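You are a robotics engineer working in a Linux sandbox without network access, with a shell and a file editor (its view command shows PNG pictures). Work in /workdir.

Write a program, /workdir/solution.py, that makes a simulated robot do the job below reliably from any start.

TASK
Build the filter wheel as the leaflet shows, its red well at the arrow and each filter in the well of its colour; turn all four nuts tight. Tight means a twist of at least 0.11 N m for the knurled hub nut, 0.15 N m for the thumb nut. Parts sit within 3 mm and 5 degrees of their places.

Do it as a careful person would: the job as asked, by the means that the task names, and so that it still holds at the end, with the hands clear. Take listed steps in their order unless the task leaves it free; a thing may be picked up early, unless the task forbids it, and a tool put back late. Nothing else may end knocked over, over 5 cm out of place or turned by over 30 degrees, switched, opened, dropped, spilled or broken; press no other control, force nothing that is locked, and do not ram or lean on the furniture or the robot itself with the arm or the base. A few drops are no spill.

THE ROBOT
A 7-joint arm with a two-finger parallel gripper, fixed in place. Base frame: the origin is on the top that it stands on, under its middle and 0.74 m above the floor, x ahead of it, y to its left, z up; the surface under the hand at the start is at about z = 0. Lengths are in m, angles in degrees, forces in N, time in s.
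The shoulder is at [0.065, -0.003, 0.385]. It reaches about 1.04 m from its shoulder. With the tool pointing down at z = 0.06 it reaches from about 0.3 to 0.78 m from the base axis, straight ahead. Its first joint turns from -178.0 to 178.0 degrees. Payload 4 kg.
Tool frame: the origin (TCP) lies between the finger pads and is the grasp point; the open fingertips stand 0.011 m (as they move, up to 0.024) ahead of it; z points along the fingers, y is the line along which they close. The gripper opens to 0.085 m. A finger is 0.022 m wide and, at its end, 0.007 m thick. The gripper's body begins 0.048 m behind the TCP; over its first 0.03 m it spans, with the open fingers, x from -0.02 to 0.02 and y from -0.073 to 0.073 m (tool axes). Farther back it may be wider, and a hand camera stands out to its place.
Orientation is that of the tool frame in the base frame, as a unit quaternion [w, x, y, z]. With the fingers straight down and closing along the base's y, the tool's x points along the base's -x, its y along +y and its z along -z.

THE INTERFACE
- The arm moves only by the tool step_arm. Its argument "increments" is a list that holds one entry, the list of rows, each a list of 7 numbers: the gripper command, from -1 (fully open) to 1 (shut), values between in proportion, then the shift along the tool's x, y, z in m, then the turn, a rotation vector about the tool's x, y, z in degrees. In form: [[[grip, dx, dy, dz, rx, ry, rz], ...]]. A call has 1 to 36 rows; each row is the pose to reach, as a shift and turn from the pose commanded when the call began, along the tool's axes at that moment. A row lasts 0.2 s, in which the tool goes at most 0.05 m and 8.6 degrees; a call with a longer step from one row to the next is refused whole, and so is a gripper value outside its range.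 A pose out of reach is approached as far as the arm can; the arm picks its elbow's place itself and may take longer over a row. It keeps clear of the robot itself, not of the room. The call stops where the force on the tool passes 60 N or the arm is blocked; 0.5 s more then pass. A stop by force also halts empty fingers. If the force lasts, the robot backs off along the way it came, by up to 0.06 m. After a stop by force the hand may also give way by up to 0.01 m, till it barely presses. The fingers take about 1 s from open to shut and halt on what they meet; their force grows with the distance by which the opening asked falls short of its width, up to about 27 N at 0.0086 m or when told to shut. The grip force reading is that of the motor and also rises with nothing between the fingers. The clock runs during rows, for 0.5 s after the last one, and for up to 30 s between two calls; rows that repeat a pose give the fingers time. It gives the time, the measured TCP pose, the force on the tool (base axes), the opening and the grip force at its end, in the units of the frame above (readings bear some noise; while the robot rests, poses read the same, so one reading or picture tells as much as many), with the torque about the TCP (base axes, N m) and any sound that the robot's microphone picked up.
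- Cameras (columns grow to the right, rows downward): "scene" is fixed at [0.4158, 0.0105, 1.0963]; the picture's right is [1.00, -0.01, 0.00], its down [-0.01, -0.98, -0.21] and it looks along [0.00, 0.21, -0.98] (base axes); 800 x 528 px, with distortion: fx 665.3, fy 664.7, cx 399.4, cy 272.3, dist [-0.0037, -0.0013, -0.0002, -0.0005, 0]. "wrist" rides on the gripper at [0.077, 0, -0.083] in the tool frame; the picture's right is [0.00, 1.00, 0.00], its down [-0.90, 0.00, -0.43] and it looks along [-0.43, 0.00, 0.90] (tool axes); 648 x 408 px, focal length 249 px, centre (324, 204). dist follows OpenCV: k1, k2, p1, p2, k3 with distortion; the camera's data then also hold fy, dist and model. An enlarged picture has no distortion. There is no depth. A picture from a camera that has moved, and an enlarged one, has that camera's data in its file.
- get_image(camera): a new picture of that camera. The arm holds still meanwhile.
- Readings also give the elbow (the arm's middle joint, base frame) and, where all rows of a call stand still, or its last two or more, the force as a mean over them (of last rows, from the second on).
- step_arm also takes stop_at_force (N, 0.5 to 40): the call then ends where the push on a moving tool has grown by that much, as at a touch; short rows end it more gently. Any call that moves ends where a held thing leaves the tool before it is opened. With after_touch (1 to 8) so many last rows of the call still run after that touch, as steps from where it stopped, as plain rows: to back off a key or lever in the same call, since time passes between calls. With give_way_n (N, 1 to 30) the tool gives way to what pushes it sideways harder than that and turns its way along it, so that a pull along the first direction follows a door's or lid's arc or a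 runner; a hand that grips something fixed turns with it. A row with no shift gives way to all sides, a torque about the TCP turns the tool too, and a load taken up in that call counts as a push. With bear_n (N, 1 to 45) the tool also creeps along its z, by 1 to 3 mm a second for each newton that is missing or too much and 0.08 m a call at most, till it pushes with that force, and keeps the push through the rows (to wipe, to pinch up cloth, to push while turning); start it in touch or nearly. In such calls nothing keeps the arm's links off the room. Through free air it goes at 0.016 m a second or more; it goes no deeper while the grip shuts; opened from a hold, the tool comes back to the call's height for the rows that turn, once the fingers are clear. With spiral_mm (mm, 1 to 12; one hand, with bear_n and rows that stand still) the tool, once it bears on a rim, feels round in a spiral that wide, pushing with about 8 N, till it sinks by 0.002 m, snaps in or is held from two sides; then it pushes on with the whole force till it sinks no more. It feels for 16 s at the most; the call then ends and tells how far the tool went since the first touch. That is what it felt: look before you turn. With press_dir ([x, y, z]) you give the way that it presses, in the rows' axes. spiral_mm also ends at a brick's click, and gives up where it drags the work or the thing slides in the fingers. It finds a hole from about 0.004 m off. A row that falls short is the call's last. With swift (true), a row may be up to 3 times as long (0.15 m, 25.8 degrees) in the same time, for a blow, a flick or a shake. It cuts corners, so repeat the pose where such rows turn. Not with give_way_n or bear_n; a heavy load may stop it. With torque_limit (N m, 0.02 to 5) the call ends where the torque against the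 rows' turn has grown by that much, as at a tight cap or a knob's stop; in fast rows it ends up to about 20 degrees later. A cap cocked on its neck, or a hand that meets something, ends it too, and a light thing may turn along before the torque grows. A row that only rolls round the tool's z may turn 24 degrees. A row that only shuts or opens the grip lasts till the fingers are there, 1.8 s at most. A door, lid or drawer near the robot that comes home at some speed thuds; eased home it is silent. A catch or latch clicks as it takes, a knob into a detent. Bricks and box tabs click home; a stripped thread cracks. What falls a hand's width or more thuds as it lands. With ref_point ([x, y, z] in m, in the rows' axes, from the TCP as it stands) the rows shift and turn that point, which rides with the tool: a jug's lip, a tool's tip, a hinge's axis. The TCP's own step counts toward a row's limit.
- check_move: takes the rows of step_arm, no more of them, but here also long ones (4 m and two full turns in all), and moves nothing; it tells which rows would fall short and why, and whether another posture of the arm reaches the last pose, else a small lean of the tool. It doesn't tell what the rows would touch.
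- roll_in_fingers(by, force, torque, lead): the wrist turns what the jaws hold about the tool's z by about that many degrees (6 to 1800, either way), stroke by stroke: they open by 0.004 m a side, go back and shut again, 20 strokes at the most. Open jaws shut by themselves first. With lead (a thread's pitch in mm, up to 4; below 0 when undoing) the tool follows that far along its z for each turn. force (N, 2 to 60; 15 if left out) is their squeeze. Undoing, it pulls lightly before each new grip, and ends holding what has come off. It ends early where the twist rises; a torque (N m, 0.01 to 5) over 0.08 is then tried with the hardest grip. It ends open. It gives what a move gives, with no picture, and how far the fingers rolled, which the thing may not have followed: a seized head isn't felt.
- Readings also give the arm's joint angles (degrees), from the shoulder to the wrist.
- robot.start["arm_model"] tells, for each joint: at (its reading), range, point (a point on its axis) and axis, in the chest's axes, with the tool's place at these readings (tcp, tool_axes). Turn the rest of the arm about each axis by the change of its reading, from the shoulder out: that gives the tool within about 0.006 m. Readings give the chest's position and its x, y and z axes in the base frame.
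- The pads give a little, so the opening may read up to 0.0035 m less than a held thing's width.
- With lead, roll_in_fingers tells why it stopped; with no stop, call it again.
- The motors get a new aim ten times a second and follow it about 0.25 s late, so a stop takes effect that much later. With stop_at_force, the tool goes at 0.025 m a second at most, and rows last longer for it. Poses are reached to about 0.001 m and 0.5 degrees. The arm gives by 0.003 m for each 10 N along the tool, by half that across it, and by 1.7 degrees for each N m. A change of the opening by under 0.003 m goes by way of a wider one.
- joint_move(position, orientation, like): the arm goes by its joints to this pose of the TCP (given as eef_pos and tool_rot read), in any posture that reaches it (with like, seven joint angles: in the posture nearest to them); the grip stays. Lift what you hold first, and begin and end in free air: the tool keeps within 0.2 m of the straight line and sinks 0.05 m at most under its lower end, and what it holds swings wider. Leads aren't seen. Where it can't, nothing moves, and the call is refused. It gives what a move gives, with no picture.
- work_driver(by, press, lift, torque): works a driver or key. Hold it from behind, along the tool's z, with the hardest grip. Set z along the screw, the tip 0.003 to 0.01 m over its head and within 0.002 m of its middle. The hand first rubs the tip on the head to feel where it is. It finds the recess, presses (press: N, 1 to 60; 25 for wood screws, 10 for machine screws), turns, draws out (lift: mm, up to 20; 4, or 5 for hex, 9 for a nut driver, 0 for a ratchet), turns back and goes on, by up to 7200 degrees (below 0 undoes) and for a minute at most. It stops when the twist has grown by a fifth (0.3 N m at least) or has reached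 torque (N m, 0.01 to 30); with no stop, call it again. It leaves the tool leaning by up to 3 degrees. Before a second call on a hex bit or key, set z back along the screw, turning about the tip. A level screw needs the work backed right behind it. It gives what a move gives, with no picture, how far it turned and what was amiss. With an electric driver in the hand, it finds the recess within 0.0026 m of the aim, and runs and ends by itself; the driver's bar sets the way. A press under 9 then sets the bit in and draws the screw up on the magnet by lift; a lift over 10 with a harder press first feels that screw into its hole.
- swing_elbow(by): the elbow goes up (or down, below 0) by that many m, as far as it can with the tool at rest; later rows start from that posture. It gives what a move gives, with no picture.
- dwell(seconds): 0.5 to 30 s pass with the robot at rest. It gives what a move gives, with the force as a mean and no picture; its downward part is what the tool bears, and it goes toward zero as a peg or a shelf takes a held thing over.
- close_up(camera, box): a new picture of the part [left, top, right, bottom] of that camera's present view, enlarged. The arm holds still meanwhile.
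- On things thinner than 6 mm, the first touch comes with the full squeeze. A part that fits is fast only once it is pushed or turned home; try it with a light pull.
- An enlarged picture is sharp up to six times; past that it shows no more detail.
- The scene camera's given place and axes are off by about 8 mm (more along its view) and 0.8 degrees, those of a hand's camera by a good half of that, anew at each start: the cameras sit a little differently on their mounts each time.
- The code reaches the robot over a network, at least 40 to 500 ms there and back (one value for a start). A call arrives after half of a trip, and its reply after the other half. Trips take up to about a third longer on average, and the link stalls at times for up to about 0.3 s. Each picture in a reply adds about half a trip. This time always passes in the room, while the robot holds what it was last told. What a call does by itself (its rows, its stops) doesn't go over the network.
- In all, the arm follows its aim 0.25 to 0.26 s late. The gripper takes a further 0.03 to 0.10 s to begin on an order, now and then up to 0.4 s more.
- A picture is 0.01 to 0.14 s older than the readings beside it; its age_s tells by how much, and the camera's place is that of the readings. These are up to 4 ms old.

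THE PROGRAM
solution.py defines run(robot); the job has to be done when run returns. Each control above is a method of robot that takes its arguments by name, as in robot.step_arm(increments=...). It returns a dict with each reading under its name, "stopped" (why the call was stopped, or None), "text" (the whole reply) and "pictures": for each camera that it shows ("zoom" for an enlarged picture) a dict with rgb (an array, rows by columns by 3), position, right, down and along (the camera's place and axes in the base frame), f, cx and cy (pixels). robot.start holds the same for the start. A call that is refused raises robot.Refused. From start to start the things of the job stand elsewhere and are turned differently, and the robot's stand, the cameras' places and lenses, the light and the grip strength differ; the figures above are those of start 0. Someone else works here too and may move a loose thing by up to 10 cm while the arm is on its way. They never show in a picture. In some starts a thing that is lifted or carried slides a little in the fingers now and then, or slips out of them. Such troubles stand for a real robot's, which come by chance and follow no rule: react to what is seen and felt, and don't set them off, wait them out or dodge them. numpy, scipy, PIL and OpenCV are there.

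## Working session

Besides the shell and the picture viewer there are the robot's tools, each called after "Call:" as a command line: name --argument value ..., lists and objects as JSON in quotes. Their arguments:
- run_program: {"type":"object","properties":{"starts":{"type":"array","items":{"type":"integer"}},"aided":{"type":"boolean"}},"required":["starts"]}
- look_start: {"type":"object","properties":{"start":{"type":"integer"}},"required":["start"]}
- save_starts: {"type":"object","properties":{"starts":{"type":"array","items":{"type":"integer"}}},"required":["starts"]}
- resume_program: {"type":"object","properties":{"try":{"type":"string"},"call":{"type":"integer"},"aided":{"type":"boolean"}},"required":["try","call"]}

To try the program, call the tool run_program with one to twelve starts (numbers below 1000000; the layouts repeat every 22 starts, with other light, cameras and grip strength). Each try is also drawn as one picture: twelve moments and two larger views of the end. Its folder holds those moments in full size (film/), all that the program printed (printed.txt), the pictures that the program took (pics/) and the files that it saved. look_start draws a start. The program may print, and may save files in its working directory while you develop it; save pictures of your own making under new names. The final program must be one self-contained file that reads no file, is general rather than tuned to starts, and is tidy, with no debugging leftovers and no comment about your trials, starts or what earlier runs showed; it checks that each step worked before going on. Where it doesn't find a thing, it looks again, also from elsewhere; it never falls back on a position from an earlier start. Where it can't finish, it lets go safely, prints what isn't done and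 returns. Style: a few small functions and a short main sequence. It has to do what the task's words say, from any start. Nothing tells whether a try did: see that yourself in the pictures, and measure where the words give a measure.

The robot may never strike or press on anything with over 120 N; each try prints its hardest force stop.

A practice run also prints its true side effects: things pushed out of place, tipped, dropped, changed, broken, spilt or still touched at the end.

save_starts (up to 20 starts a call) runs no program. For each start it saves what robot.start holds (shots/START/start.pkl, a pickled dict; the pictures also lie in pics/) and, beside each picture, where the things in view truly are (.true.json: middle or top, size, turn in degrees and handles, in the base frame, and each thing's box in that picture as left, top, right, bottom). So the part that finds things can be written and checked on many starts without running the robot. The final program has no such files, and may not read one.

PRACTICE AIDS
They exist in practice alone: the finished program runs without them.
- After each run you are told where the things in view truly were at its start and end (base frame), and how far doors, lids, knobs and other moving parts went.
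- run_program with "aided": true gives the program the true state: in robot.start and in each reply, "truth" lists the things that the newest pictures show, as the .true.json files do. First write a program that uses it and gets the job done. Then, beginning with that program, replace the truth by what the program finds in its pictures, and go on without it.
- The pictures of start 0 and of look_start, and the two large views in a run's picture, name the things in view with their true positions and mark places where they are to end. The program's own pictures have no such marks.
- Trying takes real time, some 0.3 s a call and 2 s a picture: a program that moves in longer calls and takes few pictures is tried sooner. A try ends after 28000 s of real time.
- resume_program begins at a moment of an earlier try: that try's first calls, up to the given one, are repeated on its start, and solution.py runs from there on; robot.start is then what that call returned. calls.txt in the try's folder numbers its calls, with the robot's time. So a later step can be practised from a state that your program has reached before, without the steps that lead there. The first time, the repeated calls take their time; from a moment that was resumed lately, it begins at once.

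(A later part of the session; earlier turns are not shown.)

```bash
cd /workdir; cat > tab.py <<'E'
import pickle,json,numpy as np
import sys
for i in range(int(sys.argv[1]),int(sys.argv[2])):
    s=pickle.load(open(f'shots/{i}/start.pkl','rb'))
    th={}
    for c in ('scene','wrist'):
        for t in json.load(open(f'shots/{i}/pics/000_{c}.true.json'))['things']:
            th[(t['name'],tuple(t['centre']))]=t
    p=s['pictures']['scene']
    print(i,'eef',s['eef_pos'],s['tool_rot'],'J',s['joint angles'],'chest',s['chest position'],np.round(np.degrees(np.arctan2(s['chest axes'][0][1],s['chest axes'][0][0])),1),'cam',p['position'],round(p['f']),'wf',s['pictures']['wrist']['f'])
    print('    ',' '.join(f"{t['name'].split()[-1][:4]}({t['centre'][0]:.2f},{t['centre'][1]:.2f}"+(f",{t['yaw']:.0f},z{t['foot_top_z'][0]}" if t['name'] in('wheel base','wheel cover','filter wheel') else '')+")" for t in th.values()))
E
python3 tab.py 0 25
cat > solution.py <<'E'
import numpy as np
from PIL import Image
def run(robot):
    boxes=[[195,0,500,140]]
    for b in [[200,0,340,92],[270,0,410,92],[340,0,480,92],[200,80,340,172],[270,80,410,172],[340,80,480,172]]:
        r=robot.close_up(camera='scene',box=b)
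        print(r['text'], {k:(v.shape if k=='rgb' else v) for k,v in r['pictures']['zoom'].items()})
E
```

```text
0 eef [0.2682, 0.4726, 0.2554] [0.0, 0.0, 1.0, 0.0] J [62.2, 36.2, -6.4, 84.8, 4.4, 59.3, 110.3] chest [-0.0001, 0.0001, 0.3849] -0.0 cam [0.4158 0.0105 1.0963] 665 wf 249.3
     base(0.35,0.29,0,z0.0) bush(0.40,0.10) whee(0.12,0.33,4,z0.0) cell(0.49,0.11) cell(0.55,0.22) cell(0.74,0.24) cell(0.72,0.29) cell(0.42,0.15) cell(0.50,0.18) disc(-0.01,0.28) slee(0.05,0.58) slee(0.17,0.23) slee(0.02,0.43) cove(0.56,0.41,-4,z0.0) nut(0.32,0.46) nut(0.52,0.28)
1 eef [0.564, -0.1611, 0.2623] [0.001, 0.0, 1.0, 0.001] J [6.0, 41.5, 42.7, 82.7, -29.3, 67.1, -139.1] chest [0.0, -0.0, 0.3849] 0.0 cam [ 0.121  -0.4061  1.1008] 627 wf 249.3
     base(0.49,-0.07,-46,z0.0) bush(0.51,0.14) whee(0.34,0.09,-5,z0.0) cell(0.53,-0.47) cell(0.28,-0.15) cell(0.61,0.02) cell(0.36,-0.24) cell(0.69,-0.42) cell(0.58,-0.26) disc(0.34,0.34) slee(0.55,0.08) slee(0.36,-0.17) slee(0.31,0.22) cove(0.72,-0.16,-38,z0.0) nut(0.43,0.18) nut(0.88,-0.32)
2 eef [0.504, -0.2023, 0.3547] [0.0, 0.0, 1.0, 0.0] J [-1.8, 29.2, 36.9, 82.2, -17.7, 74.4, -140.1] chest [0.0, 0.0001, 0.3848] 0.0 cam [ 0.2524 -0.3808  1.0662] 629 wf 249.3
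     base(0.45,0.00,-46,z0.0) bush(0.14,0.02) whee(0.26,0.17,-122,z0.0) cell(0.48,-0.20) cell(0.36,0.12) cell(0.46,-0.34) cell(0.54,-0.24) cell(0.54,-0.36) cell(0.42,-0.18) disc(0.10,0.26) slee(0.28,-0.14) slee(0.53,0.15) slee(0.37,0.31) cove(0.66,-0.09,-48,z0.0) nut(0.51,-0.15) nut(0.66,-0.28)
3 eef [0.2629, 0.4757, 0.25] [0.0, 0.0, 1.0, 0.0] J [63.1, 36.6, -6.1, 85.1, 4.2, 58.6, 109.8] chest [-0.0002, -0.0001, 0.3847] -0.0 cam [ 0.5198 -0.2959  1.1677] 664 wf 249.3
     base(0.42,0.28,91,z0.0) bush(0.27,0.41) whee(0.20,0.26,-3,z0.0) cell(0.60,0.46) cell(0.71,0.11) cell(0.47,0.10) cell(0.86,0.24) cell(0.58,0.39) cell(0.53,0.03) disc(0.01,0.41) slee(0.37,0.14) slee(0.09,0.33) slee(0.52,0.41) cove(0.86,0.39,163,z0.0) nut(0.54,0.09) nut(0.70,-0.01)
4 eef [0.5587, -0.0317, 0.3317] [0.0, 0.0, 1.0, 0.0] J [24.2, 34.4, 47.6, 82.7, -25.6, 74.2, -154.7] chest [0.0001, -0.0001, 0.3848] -0.0 cam [0.7513 0.0253 1.0778] 612 wf 249.3
     base(0.45,0.29,0,z0.0) bush(0.44,0.11) whee(0.23,0.35,3,z0.0) cell(0.42,0.45) cell(0.56,0.13) cell(0.71,0.20) cell(0.77,0.08) cell(0.85,0.44) cell(0.61,0.25) disc(0.10,0.30) slee(0.48,0.44) slee(0.23,0.45) slee(0.36,0.11) cove(0.67,0.39,-8,z0.0) nut(0.36,0.15) nut(0.88,0.28)
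5 eef [0.4118, 0.1159, 0.2527] [0.0, 0.0, 1.0, 0.0] J [-14.0, 26.5, -43.5, 112.9, 23.7, 49.7, 137.8] chest [-0.0001, 0.0001, 0.3846] 0.0 cam [ 0.0145 -0.0021  1.0154] 712 wf 249.3
     base(0.31,0.29,5,z0.0) bush(-0.07,0.42) whee(0.08,0.30,59,z0.0) cell(0.33,0.47) cell(0.66,0.36) cell(0.47,0.25) cell(0.49,0.07) cell(0.16,0.17) cell(0.54,0.14) disc(-0.08,0.33) slee(0.29,0.06) slee(0.39,0.46) slee(0.10,0.44) cove(0.53,0.41,0,z0.0) nut(0.01,0.43) nut(0.37,0.08)
6 eef [0.2269, 0.4597, 0.2881] [0.0, 0.001, 1.0, 0.001] J [65.0, 30.7, -7.7, 88.0, 4.5, 61.5, 106.2] chest [0.0002, 0.0001, 0.3847] -0.0 cam [ 0.5317 -0.101   1.0671] 716 wf 249.3
     base(0.38,0.25,0,z0.0) bush(0.20,0.49) whee(0.14,0.32,19,z0.0) cell(0.79,0.36) cell(0.78,0.29) cell(0.88,0.32) cell(0.37,0.07) cell(0.70,0.28) cell(0.32,0.43) disc(-0.04,0.27) slee(0.15,0.44) slee(-0.01,0.43) slee(0.37,0.37) cove(0.62,0.40,177,z0.0) nut(0.28,0.03) nut(0.75,0.18)
7 eef [0.283, 0.432, 0.3173] [0.0, 0.001, 1.0, 0.0] J [58.8, 28.5, -5.8, 85.7, 3.0, 65.9, 114.8] chest [-0.0001, -0.0001, 0.3847] -0.0 cam [ 0.5094 -0.0434  1.2048] 619 wf 249.3
     base(0.45,0.27,88,z0.0) bush(0.38,0.11) whee(0.20,0.25,146,z0.0) cell(0.69,0.21) cell(0.50,0.10) cell(0.59,0.23) cell(0.67,0.16) cell(0.75,0.20) cell(0.75,0.03) disc(0.22,0.08) slee(0.17,0.39) slee(0.46,0.43) slee(0.29,0.41) cove(0.82,0.36,-15,z0.0) nut(0.04,0.35) nut(0.59,0.31)
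8 eef [0.4689, 0.0839, 0.3544] [0.0, 0.001, 1.0, 0.0] J [-29.8, 30.8, -63.9, 93.7, 28.6, 73.7, 140.7] chest [-0.0002, 0.0, 0.3848] -0.0 cam [ 0.7579 -0.1836  1.4286] 716 wf 249.3
     base(0.45,0.23,2,z0.0) bush(0.65,0.05) whee(0.21,0.32,7,z0.0) cell(0.78,0.14) cell(0.84,0.12) cell(0.75,0.25) cell(0.93,0.29) cell(0.48,0.39) cell(0.63,0.16) disc(0.08,0.46) slee(0.07,0.38) slee(0.29,0.16) slee(0.33,0.38) cove(0.68,0.36,0,z0.0) nut(0.70,0.17) nut(0.76,0.07)
9 eef [0.2665, 0.4732, 0.2897] [0.0, 0.0, 1.0, 0.0] J [61.9, 34.0, -7.2, 81.8, 4.5, 64.5, 110.1] chest [0.0001, 0.0001, 0.385] -0.0 cam [ 0.7132 -0.0385  1.102 ] 522 wf 249.3
     base(0.41,0.23,1,z0.0) bush(0.21,0.12) whee(0.19,0.31,20,z0.0) cell(0.80,0.34) cell(0.57,0.07) cell(0.35,0.09) cell(0.67,0.21) cell(0.65,0.16) cell(0.86,0.28) disc(-0.01,0.41) slee(0.31,0.41) slee(0.04,0.34) slee(0.11,0.41) cove(0.62,0.36,0,z0.0) nut(0.06,0.40) nut(0.72,0.21)
10 eef [0.4895, 0.2366, 0.3548] [0.0, 0.0, 1.0, 0.0] J [13.6, 29.3, -24.6, 80.0, 12.3, 73.3, 141.1] chest [-0.0001, 0.0001, 0.3848] 0.0 cam [ 0.3024 -0.4581  1.0442] 530 wf 249.3
     base(0.43,-0.14,43,z0.0) bush(0.49,0.15) whee(0.29,0.07,-20,z0.0) cell(0.49,-0.01) cell(0.65,-0.42) cell(0.38,-0.38) cell(0.72,-0.47) cell(0.57,-0.39) cell(0.62,-0.07) disc(0.18,0.20) slee(0.56,-0.01) slee(0.56,0.09) slee(0.45,0.05) cove(0.72,-0.17,34,z0.0) nut(0.24,0.26) nut(0.47,-0.39)
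11 eef [0.5424, 0.0377, 0.3401] [0.001, 0.0, 1.0, 0.0] J [-26.4, 36.8, -53.8, 82.7, 30.0, 75.5, 150.6] chest [-0.0002, 0.0, 0.3848] 0.0 cam [ 0.4517 -0.7892  0.8118] 628 wf 249.3
     base(0.48,-0.07,-44,z0.0) bush(0.31,0.04) whee(0.38,0.14,-47,z0.0) cell(0.62,0.02) cell(0.60,-0.38) cell(0.45,-0.29) cell(0.64,-0.32) cell(0.32,-0.23) cell(0.56,-0.24) disc(0.24,0.18) slee(0.28,0.25) slee(0.52,0.12) slee(0.57,0.05) cove(0.71,-0.13,-44,z0.0) nut(0.47,0.28) nut(0.85,-0.25)
12 eef [0.4525, 0.1566, 0.3088] [0.0, 0.001, 1.0, 0.0] J [-8.6, 27.6, -44.0, 98.2, 21.2, 62.8, 138.0] chest [0.0001, -0.0, 0.3847] -0.0 cam [ 0.1574 -0.1372  1.4841] 716 wf 249.3
     base(0.39,0.30,-1,z0.0) bush(0.22,0.16) whee(0.17,0.39,-75,z0.0) cell(0.39,0.44) cell(0.48,0.10) cell(0.47,0.46) cell(0.81,0.24) cell(0.57,0.17) cell(0.28,0.44) disc(-0.02,0.45) slee(-0.07,0.35) slee(0.22,0.26) slee(0.13,0.50) cove(0.62,0.38,4,z0.0) nut(0.01,0.33) nut(0.54,0.26)
13 eef [0.3862, 0.2957, 0.2726] [0.0, 0.0, 1.0, 0.0] J [35.0, 26.4, -10.0, 99.1, 5.4, 55.0, 132.9] chest [0.0, -0.0, 0.385] 0.0 cam [ 1.2065 -0.1659  0.7463] 688 wf 249.3
     base(0.40,0.30,1,z0.0) bush(0.45,0.16) whee(0.17,0.34,-90,z0.0) cell(0.88,0.44) cell(0.40,0.45) cell(0.79,0.19) cell(0.69,0.20) cell(0.81,0.26) cell(0.66,0.08) disc(0.26,0.07) slee(0.15,0.47) slee(0.07,0.36) slee(0.19,0.50) cove(0.62,0.35,-107,z0.0) nut(0.28,0.16) nut(0.49,0.14)
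14 eef [0.4507, 0.2769, 0.2746] [0.0, 0.0, 1.0, 0.0] J [23.1, 31.7, -18.8, 91.0, 11.4, 59.2, 134.9] chest [0.0001, -0.0002, 0.3849] 0.0 cam [0.5705 0.0563 1.1273] 530 wf 249.3
     base(0.45,0.31,-1,z0.0) bush(0.63,0.24) whee(0.13,0.34,116,z0.0) cell(0.67,0.18) cell(0.52,0.44) cell(0.85,0.09) cell(0.79,0.20) cell(0.39,0.15) cell(0.45,0.11) disc(0.11,0.49) slee(0.27,0.21) slee(0.33,0.47) slee(0.46,0.44) cove(0.67,0.39,-10,z0.0) nut(0.33,0.06) nut(0.82,0.49)
15 eef [0.57, -0.0625, 0.2529] [0.0, 0.0, 1.0, 0.0] J [19.8, 41.7, 46.8, 86.9, -32.2, 65.5, -146.7] chest [0.0001, -0.0, 0.3849] 0.0 cam [ 0.462  -0.7201  0.8791] 596 wf 249.3
     base(0.42,0.01,-41,z0.0) bush(0.54,-0.13) whee(0.26,0.15,-29,z0.0) cell(0.33,-0.23) cell(0.60,0.03) cell(0.37,-0.14) cell(0.64,-0.41) cell(0.64,-0.26) cell(0.46,-0.30) disc(0.15,0.25) slee(0.36,0.35) slee(0.32,0.34) cove(0.66,-0.10,-43,z0.0) nut(0.29,-0.05) nut(0.47,-0.15) nut(0.75,-0.27)
16 eef [0.245, 0.3891, 0.3266] [0.0, 0.001, 1.0, 0.0] J [58.8, 21.3, -7.8, 95.7, 3.2, 63.3, 112.5] chest [-0.0002, 0.0002, 0.3846] -0.0 cam [0.4524 0.0687 1.1291] 628 wf 249.3
     base(0.47,0.30,1,z0.0) bush(0.48,0.09) whee(0.22,0.35,121,z0.0) cell(0.80,0.34) cell(0.50,0.45) cell(0.45,0.15) cell(0.78,0.24) cell(0.68,0.20) cell(0.60,0.16) disc(0.03,0.33) slee(0.10,0.38) slee(0.11,0.48) slee(0.35,0.45) cove(0.68,0.41,0,z0.0) nut(0.39,0.15) nut(0.66,0.25)
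17 eef [0.5326, -0.1076, 0.2505] [0.0, 0.0, 1.0, 0.0] J [14.9, 38.0, 45.2, 93.4, -29.9, 61.3, -141.0] chest [0.0002, 0.0001, 0.3849] -0.0 cam [ 0.5235 -0.0088  1.1002] 611 wf 249.3
     base(0.39,0.21,-101,z0.0) bush(0.32,0.38) whee(0.17,0.32,-2,z0.0) cell(0.77,0.41) cell(0.82,0.19) cell(0.75,0.23) cell(0.62,0.17) cell(0.61,0.02) cell(0.47,0.37) disc(-0.02,0.31) slee(0.24,0.41) slee(0.42,0.43) slee(0.04,0.47) cove(0.61,0.36,-4,z0.0) nut(0.07,0.36) nut(0.72,0.16)
18 eef [0.4417, 0.2006, 0.3409] [0.0, 0.0, 1.0, 0.0] J [2.1, 24.5, -36.8, 93.3, 15.6, 67.5, 137.6] chest [-0.0001, 0.0001, 0.3847] 0.0 cam [ 0.3765 -0.3434  1.1307] 594 wf 249.3
     base(0.43,-0.01,-42,z0.0) bush(0.28,-0.11) whee(0.23,0.14,-43,z0.0) cell(0.31,-0.21) cell(0.77,-0.35) cell(0.69,-0.35) cell(0.40,-0.22) cell(0.37,-0.17) cell(0.58,-0.36) disc(0.03,0.28) slee(0.26,0.04) slee(0.55,0.11) slee(0.15,0.35) cove(0.70,-0.16,-130,z0.0) nut(0.40,0.32) nut(0.47,-0.18)
19 eef [0.4817, 0.1482, 0.277] [0.0, 0.0, 1.0, 0.0] J [-8.8, 33.2, -43.2, 96.6, 25.5, 60.4, 137.5] chest [0.0002, -0.0001, 0.3848] -0.0 cam [ 0.8056 -0.1668  1.4459] 705 wf 249.3
     base(0.39,0.32,0,z0.0) bush(0.07,0.45) whee(0.18,0.30,21,z0.0) cell(0.64,0.16) cell(0.67,0.07) cell(0.47,0.12) cell(0.90,0.40) cell(0.75,0.11) cell(0.64,0.24) disc(-0.02,0.39) slee(0.46,0.46) slee(0.34,0.17) slee(0.24,0.44) cove(0.63,0.38,2,z0.0) nut(0.19,0.47) nut(0.85,0.20)
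20 eef [0.5414, 0.0486, 0.2927] [0.002, 0.0, 1.0, 0.001] J [-27.8, 43.1, -60.0, 87.6, 38.5, 71.8, 142.2] chest [-0.0001, -0.0001, 0.385] -0.0 cam [ 0.7037 -0.0346  1.1139] 646 wf 249.3
     base(0.45,0.29,0,z0.0) bush(0.65,0.16) whee(0.24,0.35,-152,z0.0) cell(0.52,0.12) cell(0.46,0.42) cell(0.43,0.14) cell(0.93,0.38) cell(0.63,0.23) cell(0.51,0.45) disc(0.07,0.40) slee(-0.03,0.31) slee(0.32,0.47) slee(0.24,0.16) cove(0.66,0.41,3,z0.0) nut(0.39,0.44) nut(0.79,0.38)
21 eef [0.2732, 0.4202, 0.2992] [0.0, 0.0, 1.0, 0.0] J [57.5, 27.9, -8.1, 90.6, 4.3, 61.8, 113.2] chest [-0.0001, 0.0, 0.3849] -0.0 cam [ 0.3625 -0.1845  1.0609] 626 wf 249.3
     base(0.45,0.24,0,z0.0) bush(0.28,0.09) whee(0.22,0.25,3,z0.0) cell(0.60,0.18) cell(0.90,0.17) cell(0.51,0.39) cell(0.65,0.15) cell(0.68,0.02) cell(0.26,0.15) disc(0.06,0.33) slee(0.27,0.38) slee(0.32,0.42) slee(0.18,0.39) cove(0.68,0.36,0,z0.0) nut(0.35,0.09) nut(0.90,0.08)
22 eef [0.2087, 0.4873, 0.2744] [0.0, 0.001, 1.0, 0.001] J [67.2, 34.2, -9.4, 84.7, 6.0, 61.4, 102.2] chest [0.0, 0.0, 0.3848] -0.0 cam [ 0.4951 -0.0849  1.059 ] 611 wf 249.3
     base(0.35,0.29,0,z0.0) bush(0.40,0.10) whee(0.12,0.33,4,z0.0) cell(0.49,0.11) cell(0.55,0.22) cell(0.74,0.24) cell(0.72,0.29) cell(0.42,0.15) cell(0.50,0.18) disc(-0.01,0.28) slee(0.05,0.58) slee(0.17,0.23) slee(0.02,0.43) cove(0.56,0.41,-4,z0.0) nut(0.32,0.46) nut(0.52,0.28)
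23 eef [0.486, 0.2428, 0.3368] [0.0, 0.0, 1.0, 0.0] J [12.5, 30.7, -27.8, 82.1, 14.6, 70.8, 138.2] chest [0.0, -0.0, 0.3847] 0.0 cam [ 0.3624 -0.5656  1.0914] 635 wf 249.3
     base(0.49,-0.07,-46,z0.0) bush(0.51,0.14) whee(0.34,0.09,-5,z0.0) cell(0.53,-0.47) cell(0.28,-0.15) cell(0.61,0.02) cell(0.36,-0.24) cell(0.69,-0.42) cell(0.58,-0.26) disc(0.34,0.34) slee(0.55,0.08) slee(0.36,-0.17) slee(0.31,0.22) cove(0.72,-0.16,-38,z0.0) nut(0.43,0.18) nut(0.88,-0.32)
24 eef [0.3495, 0.3009, 0.3142] [0.0, 0.0, 1.0, 0.0] J [39.9, 20.5, -8.2, 99.4, 3.3, 60.3, 130.8] chest [0.0002, 0.0, 0.3848] 0.0 cam [ 0.3184 -0.2428  1.1106] 556 wf 249.3
     base(0.45,0.00,-46,z0.0) bush(0.14,0.02) whee(0.26,0.17,-122,z0.0) cell(0.48,-0.20) cell(0.36,0.12) cell(0.46,-0.34) cell(0.54,-0.24) cell(0.54,-0.36) cell(0.42,-0.18) disc(0.10,0.26) slee(0.28,-0.14) slee(0.53,0.15) slee(0.37,0.31) cove(0.66,-0.09,-48,z0.0) nut(0.51,-0.15) nut(0.66,-0.28)
```

Call:
run_program --starts '[17]'

```text
start 17: the program ran to its end; ended at 2 s after 6 calls; force stops 0; side effects: none; picture: runs/003_start17/film.png
truly, at the start (base frame, m): wheel base middle [0.388, 0.211, 0.035], turned -101.0 degrees; bronze bush middle [0.318, 0.379, 0.006], turned -2.0 degrees; filter wheel middle [0.165, 0.323, 0.009], turned -2.0 degrees; filter cell middle [0.772, 0.412, 0.008], turned 107.0 degrees; filter cell middle [0.825, 0.194, 0.008], turned -75.0 degrees; filter cell middle [0.753, 0.226, 0.008], turned 153.0 degrees; filter cell middle [0.617, 0.174, 0.008], turned 139.0 degrees; filter cell middle [0.606, 0.02, 0.008], turned 10.0 degrees; filter cell middle [0.467, 0.366, 0.008], turned -165.0 degrees; clamp disc middle [-0.023, 0.306, 0.007], turned -47.0 degrees; spacer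 sleeve middle [0.245, 0.415, 0.019], turned -64.0 degrees; spacer sleeve middle [0.425, 0.433, 0.019], turned 37.0 degrees; spacer sleeve middle [0.044, 0.473, 0.019], turned -48.0 degrees; wheel cover middle [0.611, 0.364, 0.009], turned -4.0 degrees; knurled hub nut middle [0.069, 0.358, 0.006], turned 173.0 degrees; thumb nut middle [0.725, 0.157, 0.007], turned -180.0 degrees
truly, at the end (base frame, m): wheel base middle [0.388, 0.211, 0.035], turned -101.0 degrees; bronze bush middle [0.318, 0.379, 0.006], turned -2.0 degrees; filter wheel middle [0.165, 0.323, 0.009], turned -2.0 degrees; filter cell middle [0.772, 0.412, 0.008], turned 107.0 degrees; filter cell middle [0.825, 0.194, 0.008], turned -75.0 degrees; filter cell middle [0.753, 0.226, 0.008], turned 153.0 degrees; filter cell middle [0.617, 0.174, 0.008], turned 139.0 degrees; filter cell middle [0.606, 0.02, 0.008], turned 10.0 degrees; filter cell middle [0.467, 0.366, 0.008], turned -165.0 degrees; clamp disc middle [-0.023, 0.306, 0.007], turned -47.0 degrees; spacer sleeve middle [0.245, 0.415, 0.019], turned -64.0 degrees; spacer sleeve middle [0.425, 0.433, 0.019], turned 37.0 degrees; spacer sleeve middle [0.044, 0.473, 0.019], turned -48.0 degrees; wheel cover middle [0.611, 0.364, 0.009], turned -4.0 degrees; knurled hub nut middle [0.069, 0.358, 0.006], turned 173.0 degrees; thumb nut middle [0.725, 0.157, 0.007], turned -180.0 degrees
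5.69 times; it has an f, cx and cy of its own {'position': array([ 0.5235, -0.0088,  1.1002]), 'right': array([0.9968, 0.08  , 0.    ]), 'down': array([ 0.0775, -0.9663, -0.2453]), 'along': array([-0.0196,  0.2445, -0.9694]), 'f': 3479.4, 'cx': 1136.3, 'cy': 1552.0, 'age_s': 0.035, 'rgb': (525, 800, 3)}
5.69 times; it has an f, cx and cy of its own {'position': array([ 0.5235, -0.0088,  1.1002]), 'right': array([0.9968, 0.08  , 0.    ]), 'down': array([ 0.0775, -0.9663, -0.2453]), 'along': array([-0.0196,  0.2445, -0.9694]), 'f': 3479.4, 'cx': 737.7, 'cy': 1552.0, 'age_s': 0.033, 'rgb': (525, 800, 3)}
5.69 times; it has an f, cx and cy of its own {'position': array([ 0.5235, -0.0088,  1.1002]), 'right': array([0.9968, 0.08  , 0.    ]), 'down': array([ 0.0775, -0.9663, -0.2453]), 'along': array([-0.0196,  0.2445, -0.9694]), 'f': 3479.4, 'cx': 339.2, 'cy': 1552.0, 'age_s': 0.054, 'rgb': (525, 800, 3)}
5.70 times; it has an f, cx and cy of its own {'position': array([ 0.5235, -0.0088,  1.1002]), 'right': array([0.9968, 0.08  , 0.    ]), 'down': array([ 0.0775, -0.9663, -0.2453]), 'along': array([-0.0196,  0.2445, -0.9694]), 'f': 3482.6, 'cx': 1137.0, 'cy': 1096.5, 'age_s': 0.042, 'rgb': (525, 800, 3)}
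5.70 times; it has an f, cx and cy of its own {'position': array([ 0.5235, -0.0088,  1.1002]), 'right': array([0.9968, 0.08  , 0.    ]), 'down': array([ 0.0775, -0.9663, -0.2453]), 'along': array([-0.0196,  0.2445, -0.9694]), 'f': 3482.6, 'cx': 738.1, 'cy': 1096.5, 'age_s': 0.041, 'rgb': (525, 800, 3)}
5.69 times; it has an f, cx and cy of its own {'position': array([ 0.5235, -0.0088,  1.1002]), 'right': array([0.9968, 0.08  , 0.    ]), 'down': array([ 0.0775, -0.9663, -0.2453]), 'along': array([-0.0196,  0.2445, -0.9694]), 'f': 3479.4, 'cx': 339.2, 'cy': 1096.0, 'age_s': 0.052, 'rgb': (525, 800, 3)}
```

```bash
cd /workdir; ls -R runs/003_start17; cat runs/003_start17/calls.txt; python3 -c "
from PIL import Image
import glob
f=sorted(glob.glob('runs/003_start17/pics/*zoom.png'));print(f)
im=Image.new('RGB',(1600,1050))
for i,k in enumerate([0,2,3,5]):
    im.paste(Image.open(f[k]),((i%2)*800,(i//2)*525))
im.save('v/leaf.png')
"
```

```text
runs/003_start17:
calls.txt
film
film.png
pics
printed.txt
solution.py

runs/003_start17/film:
00_0s.png
01_0s.png
02_0s.png
03_0s.png
04_0s.png
05_0s.png
06_2s.png
07_2s.png
08_2s.png
09_2s.png
10_2s.png
11_2s.png

runs/003_start17/pics:
000_scene.json
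000_scene.png
000_wrist.json
000_wrist.png
001_zoom.json
001_zoom.png
002_zoom.json
002_zoom.png
003_zoom.json
003_zoom.png
004_zoom.json
004_zoom.png
005_zoom.json
005_zoom.png
006_zoom.json
006_zoom.png
1 0.1 s close_up
2 0.6 s close_up
3 0.9 s close_up
4 1.3 s close_up
5 1.7 s close_up
6 2.1 s close_up
['runs/003_start17/pics/001_zoom.png', 'runs/003_start17/pics/002_zoom.png', 'runs/003_start17/pics/003_zoom.png', 'runs/003_start17/pics/004_zoom.png', 'runs/003_start17/pics/005_zoom.png', 'runs/003_start17/pics/006_zoom.png']
```

View /workdir/v/leaf.png

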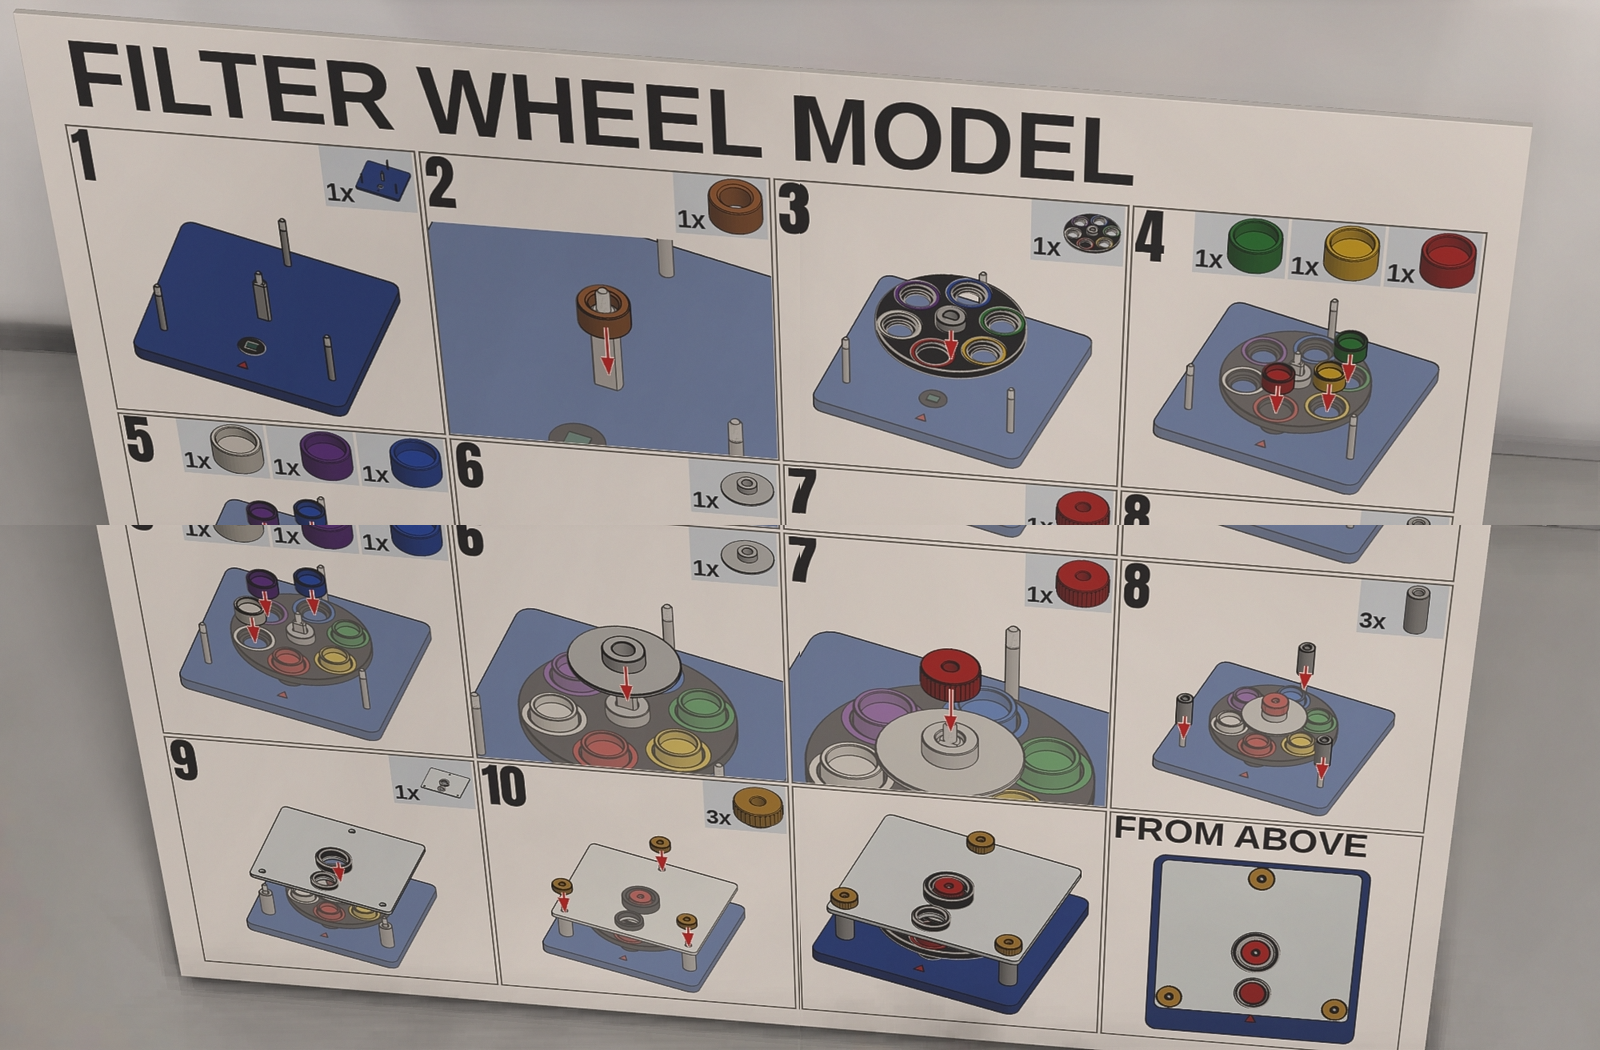

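```bash
cd /workdir; cat > explib.py <<'E'
import numpy as np, time, os
from scipy.spatial.transform import Rotation as Rot
def Rq(q): return Rot.from_quat([q[1],q[2],q[3],q[0]]).as_matrix()
def down(yaw):
    return Rot.from_euler('z',yaw,degrees=True).as_matrix()@np.diag([-1.,1,-1])
class Arm:
    def __init__(s,robot):
        s.r=robot; s.last=robot.start; s.p=np.array(robot.start['eef_pos']); s.R=Rq(robot.start['tool_rot']); s.g=-1.
    def rows(s,p,R,step=0.045,ang=8.):
        d=s.R.T@(np.array(p)-s.p); w=Rot.from_matrix(s.R.T@R).as_rotvec(degrees=True)
        n=int(max(1,np.ceil(np.linalg.norm(d)/step),np.ceil(np.linalg.norm(w)/ang)))
        return [[s.g,*(d*k/n),*(w*k/n)] for k in range(1,n+1)]
    def go(s,p,R=None,g=None,step=0.045,hold=0,**kw):
        if R is None: R=s.R
        if g is not None: s.g=g
        rows=s.rows(p,R,step)
        rows+= [rows[-1]]*hold
        r=s.r.step_arm(increments=[[[float(x) for x in q] for q in rows]],**kw)
        s.last=r
        if r['stopped']:
            s.p=np.array(r['eef_pos']); s.R=Rq(r['tool_rot'])
        else:
            s.p=np.array(p,float); s.R=R
        return r
def proj(c,P):
    d=np.array(P)-c['position']; z=d@c['along']
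    return np.stack([c['cx']+c['f']*(d@c['right'])/z,c['cy']+c['f']*(d@c['down'])/z],-1)
def zoom(robot,cam,c,P,half):
    u,v=proj(c,P); h=half*c['f']/((np.array(P)-c['position'])@c['along'])
    H,W=c['rgb'].shape[:2]
    b=[max(0,u-h*1.5),max(0,v-h),min(W,u+h*1.5),min(H,v+h)]
    return robot.close_up(camera=cam,box=[int(round(x)) for x in b])
E
cat > body.py <<'E'
def run(robot):
    print(os.getcwd(), os.listdir('.'), [m for m in dir(robot) if m[0]!='_'])
    a=Arm(robot)
    def look(P,h,half,yaw=0,off=0.077):
        R=down(yaw)
        p=np.array([P[0],P[1],h])-R[:,0]*off
        t=time.time()
        r=a.go(p,R); print(time.time()-t,r['text'],list(r['pictures']),a.p)
        t=time.time()
        c=robot.get_image(camera='wrist'); print(time.time()-t, c['text'])
        c=c['pictures']['wrist']
        t=time.time()
        zoom(robot,'wrist',c,P,half); print(time.time()-t)
        return c
    a.go([0.3,0.33,0.25])
    c=look([0.351,0.292,0.04],0.13,0.03,off=0.06)
    c=look([0.351,0.292,0.04],0.13,0.03,off=-0.03)
    c=look([0.396,0.098,0.01],0.10,0.02,off=0.06)
    c=look([0.489,0.107,0.01],0.10,0.02,off=0.06)
    c=look([0.518,0.279,0.01],0.10,0.02,off=0.06)
    c=look([0.558,0.37,0.01],0.14,0.07,off=0.03)
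    c=look([0.318,0.461,0.01],0.12,0.02,off=0.03,yaw=60)
    c=look([0.125,0.329,0.01],0.12,0.065,off=0.03,yaw=60)
    c=look([0.125,0.329,0.01],0.10,0.02,off=0.07,yaw=60)
    c=look([0.024,0.428,0.03],0.12,0.02,off=0.05,yaw=90)
E
cat explib.py body.py > solution.py
```

```text
(no output)
```

Call:
run_program --starts '[0]'

```text
start 0: the program ran to its end; ended at 23 s after 31 calls; force stops 0; side effects: none; picture: runs/004_start0/film.png
truly, at the start (base frame, m): wheel base middle [0.351, 0.292, 0.035], turned 0.0 degrees; bronze bush middle [0.396, 0.098, 0.006], turned 77.0 degrees; filter wheel middle [0.125, 0.329, 0.009], turned 4.0 degrees; filter cell middle [0.489, 0.107, 0.008], turned 105.0 degrees; filter cell middle [0.552, 0.216, 0.008], turned -50.0 degrees; filter cell middle [0.744, 0.238, 0.008], turned 36.0 degrees; filter cell middle [0.716, 0.291, 0.008], turned -67.0 degrees; filter cell middle [0.424, 0.148, 0.008], turned 88.0 degrees; filter cell middle [0.496, 0.182, 0.008], turned 69.0 degrees; clamp disc middle [-0.009, 0.285, 0.007], turned -31.0 degrees; spacer sleeve middle [0.05, 0.584, 0.019], turned -62.0 degrees; spacer sleeve middle [0.165, 0.235, 0.019], turned -149.0 degrees; spacer sleeve middle [0.024, 0.428, 0.019], turned 128.0 degrees; wheel cover middle [0.558, 0.407, 0.009], turned -4.0 degrees; knurled hub nut middle [0.318, 0.461, 0.006], turned -104.0 degrees; thumb nut middle [0.518, 0.279, 0.007], turned 18.0 degrees
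truly, at the end (base frame, m): wheel base middle [0.351, 0.292, 0.035], turned 0.0 degrees; bronze bush middle [0.396, 0.098, 0.006], turned 77.0 degrees; filter wheel middle [0.125, 0.329, 0.009], turned 4.0 degrees; filter cell middle [0.489, 0.107, 0.008], turned 105.0 degrees; filter cell middle [0.552, 0.216, 0.008], turned -50.0 degrees; filter cell middle [0.744, 0.238, 0.008], turned 36.0 degrees; filter cell middle [0.716, 0.291, 0.008], turned -67.0 degrees; filter cell middle [0.424, 0.148, 0.008], turned 88.0 degrees; filter cell middle [0.496, 0.182, 0.008], turned 69.0 degrees; clamp disc middle [-0.009, 0.285, 0.007], turned -31.0 degrees; spacer sleeve middle [0.05, 0.584, 0.019], turned -62.0 degrees; spacer sleeve middle [0.165, 0.235, 0.019], turned -149.0 degrees; spacer sleeve middle [0.024, 0.428, 0.019], turned 128.0 degrees; wheel cover middle [0.558, 0.407, 0.009], turned -4.0 degrees; knurled hub nut middle [0.318, 0.461, 0.006], turned -104.0 degrees; thumb nut middle [0.518, 0.279, 0.007], turned 18.0 degrees
4]
ft_torque: [0.0, -0.03, 0.0]
width: 0.0853
grip_force: 0.1
joint angles: [31.4, 60.6, -8.5, 56.8, 8.4, 63.2, 140.6]
elbow: [0.3745, 0.1832, 0.5932]
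joints allow a turn about the tool's z of: [350.0, -50.0]
chest position: [-0.0001, 0.0001, 0.3849]
chest axes: [[1.0, 0.0001, 0.0], [-0.0001, 1.0, 0.0], [0.0, 0.0, 1.0]] [] [0.588 0.37  0.14 ]
1.5814614295959473 taken
0.9340384006500244
1.7979152202606201 t: 15.7
eef_pos: [0.334, 0.4856, 0.1208]
tool_rot: [0.002, -0.498, 0.867, -0.001]
contact_force: [0.9, 0.1, 0.6]
ft_torque: [-0.03, 0.04, 0.0]
width: 0.0853
grip_force: 0.1
joint angles: [49.6, 53.6, -20.0, 81.6, 21.7, 48.5, 163.3]
elbow: [0.2824, 0.2516, 0.6381]
joints allow a turn about the tool's z of: [360.0, -40.0]
chest position: [-0.0001, 0.0001, 0.3849]
chest axes: [[1.0, 0.0001, 0.0], [-0.0001, 1.0, 0.0], [0.0, 0.0, 1.0]] [] [0.333      0.48698076 0.12      ]
1.2584772109985352 taken
0.9718832969665527
1.2047853469848633 t: 18.0
eef_pos: [0.1414, 0.3538, 0.1202]
tool_rot: [0.002, -0.499, 0.866, 0.0]
contact_force: [-0.3, 0.0, -1.1]
ft_torque: [0.02, 0.0, -0.01]
width: 0.0853
grip_force: 0.0
joint angles: [66.6, 37.7, -14.3, 122.2, 23.7, 22.6, 139.9]
elbow: [0.1659, 0.2316, 0.7169]
joints allow a turn about the tool's z of: [360.0, -80.0]
chest position: [-0.0001, 0.0001, 0.3849]
chest axes: [[1.0, 0.0, 0.0], [0.0, 1.0, 0.0], [0.0, 0.0, 1.0]] [] [0.14       0.35498076 0.12      ]
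1.301933765411377 taken
1.1469151973724365
1.4077866077423096 t: 19.9
eef_pos: [0.1612, 0.3901, 0.0994]
tool_rot: [0.001, -0.499, 0.866, 0.0]
contact_force: [-0.9, 0.5, -0.5]
ft_torque: [0.01, 0.03, 0.0]
width: 0.0853
grip_force: 0.0
joint angles: [65.1, 43.1, -14.7, 114.9, 24.6, 24.8, 141.4]
elbow: [0.1861, 0.257, 0.6942]
joints allow a turn about the tool's z of: [360.0, -70.0]
chest position: [-0.0001, 0.0001, 0.3849]
chest axes: [[1.0, 0.0, 0.0], [0.0, 1.0, 0.0], [0.0, 0.0, 1.0]] [] [0.16       0.38962178 0.1       ]
1.0653855800628662 taken
0.9935126304626465
1.7054855823516846 t: 22.6
eef_pos: [0.0262, 0.477, 0.1199]
tool_rot: [-0.001, 0.707, -0.707, -0.001]
contact_force: [-0.9, -0.7, -0.6]
ft_torque: [-0.02, -0.01, 0.0]
width: 0.0853
grip_force: 0.0
joint angles: [78.6, 47.6, -24.3, 99.2, 28.6, 39.3, 151.6]
elbow: [0.125, 0.3027, 0.6681]
joints allow a turn about the tool's z of: [360.0, -50.0]
chest position: [-0.0001, 0.0001, 0.3849]
chest axes: [[1.0, 0.0, 0.0], [0.0, 1.0, 0.0], [0.0, 0.0, 1.0]] [] [0.024 0.478 0.12 ]
1.2452983856201172 taken
0.9451203346252441
```

```bash
cd /workdir; head -40 runs/004_start0/printed.txt; ls runs/004_start0/pics | head -8;  cat > mont.py <<'E'
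import sys,glob
from PIL import Image
def mont(files,out,cols=3,w=None):
    ims=[Image.open(f).convert('RGB') for f in files]
    W=w or max(i.width for i in ims); ims=[i.resize((W,int(i.height*W/i.width))) if i.width!=W else i for i in ims]
    H=max(i.height for i in ims); n=len(ims)
    im=Image.new('RGB',(W*min(cols,n),H*((n+cols-1)//cols)))
    for i,x in enumerate(ims): im.paste(x,((i%cols)*W,(i//cols)*H))
    im.save(out)
if __name__=='__main__':
    mont(sys.argv[4:],sys.argv[1],int(sys.argv[2]),int(sys.argv[3]) or None)
E
python3 mont.py v/a.png 3 0 runs/004_start0/pics/*zoom.png; cat runs/004_start0/pics/003_zoom.json runs/004_start0/pics/002_wrist.json
```

```text
/workdir/runs/004_start0 ['.link', 'solution.py', 'printed.txt', 'pics'] ['Refused', 'start']
1.2693920135498047 t: 3.0
eef_pos: [0.4116, 0.2899, 0.1297]
tool_rot: [-0.002, 0.0, 1.0, 0.001]
contact_force: [-0.9, -0.2, 0.0]
ft_torque: [-0.04, 0.04, -0.01]
width: 0.0853
grip_force: 0.0
joint angles: [35.8, 41.9, -5.1, 104.0, 5.8, 34.4, 135.5]
elbow: [0.2899, 0.1605, 0.6974]
joints allow a turn about the tool's z of: [360.0, -90.0]
chest position: [-0.0001, 0.0001, 0.3849]
chest axes: [[1.0, 0.0, 0.0], [0.0, 1.0, 0.0], [0.0, 0.0, 1.0]] [] [0.411 0.292 0.13 ]
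1.3539104461669922 taken
1.0676829814910889
1.2354891300201416 t: 4.5
eef_pos: [0.3204, 0.2908, 0.1292]
tool_rot: [0.002, 0.001, 1.0, 0.0]
contact_force: [-0.6, -0.7, 0.5]
ft_torque: [-0.02, -0.01, -0.04]
width: 0.0853
grip_force: 0.0
joint angles: [44.8, 37.1, -4.5, 117.1, 6.6, 25.9, 125.6]
elbow: [0.2432, 0.1698, 0.7226]
joints allow a turn about the tool's z of: [360.0, -110.0]
chest position: [-0.0001, 0.0001, 0.3849]
chest axes: [[1.0, 0.0, 0.0], [0.0, 1.0, 0.0], [0.0, 0.0, 1.0]] [] [0.321 0.292 0.13 ]
1.2841448783874512 taken
0.8077800273895264
1.9508779048919678 t: 7.4
eef_pos: [0.4583, 0.097, 0.1006]
tool_rot: [0.0, 0.001, 1.0, 0.0]
contact_force: [-0.4, -0.2, 0.8]
ft_torque: [0.02, 0.02, -0.02]
width: 0.0853
grip_force: 0.1
joint angles: [8.2, 42.5, -7.6, 113.7, 12.4, 24.5, 154.8]
elbow: [0.3409, 0.0331, 0.6978]
joints allow a turn about the tool's z of: [360.0, -70.0]
chest position: [-0.0001, 0.0001, 0.3849]
000_scene.json
000_scene.png
000_wrist.json
000_wrist.png
003_wrist.json
003_wrist.png
004_zoom.json
004_zoom.pngcat: runs/004_start0/pics/003_zoom.json: No such file or directory
cat: runs/004_start0/pics/002_wrist.json: No such file or directory
```

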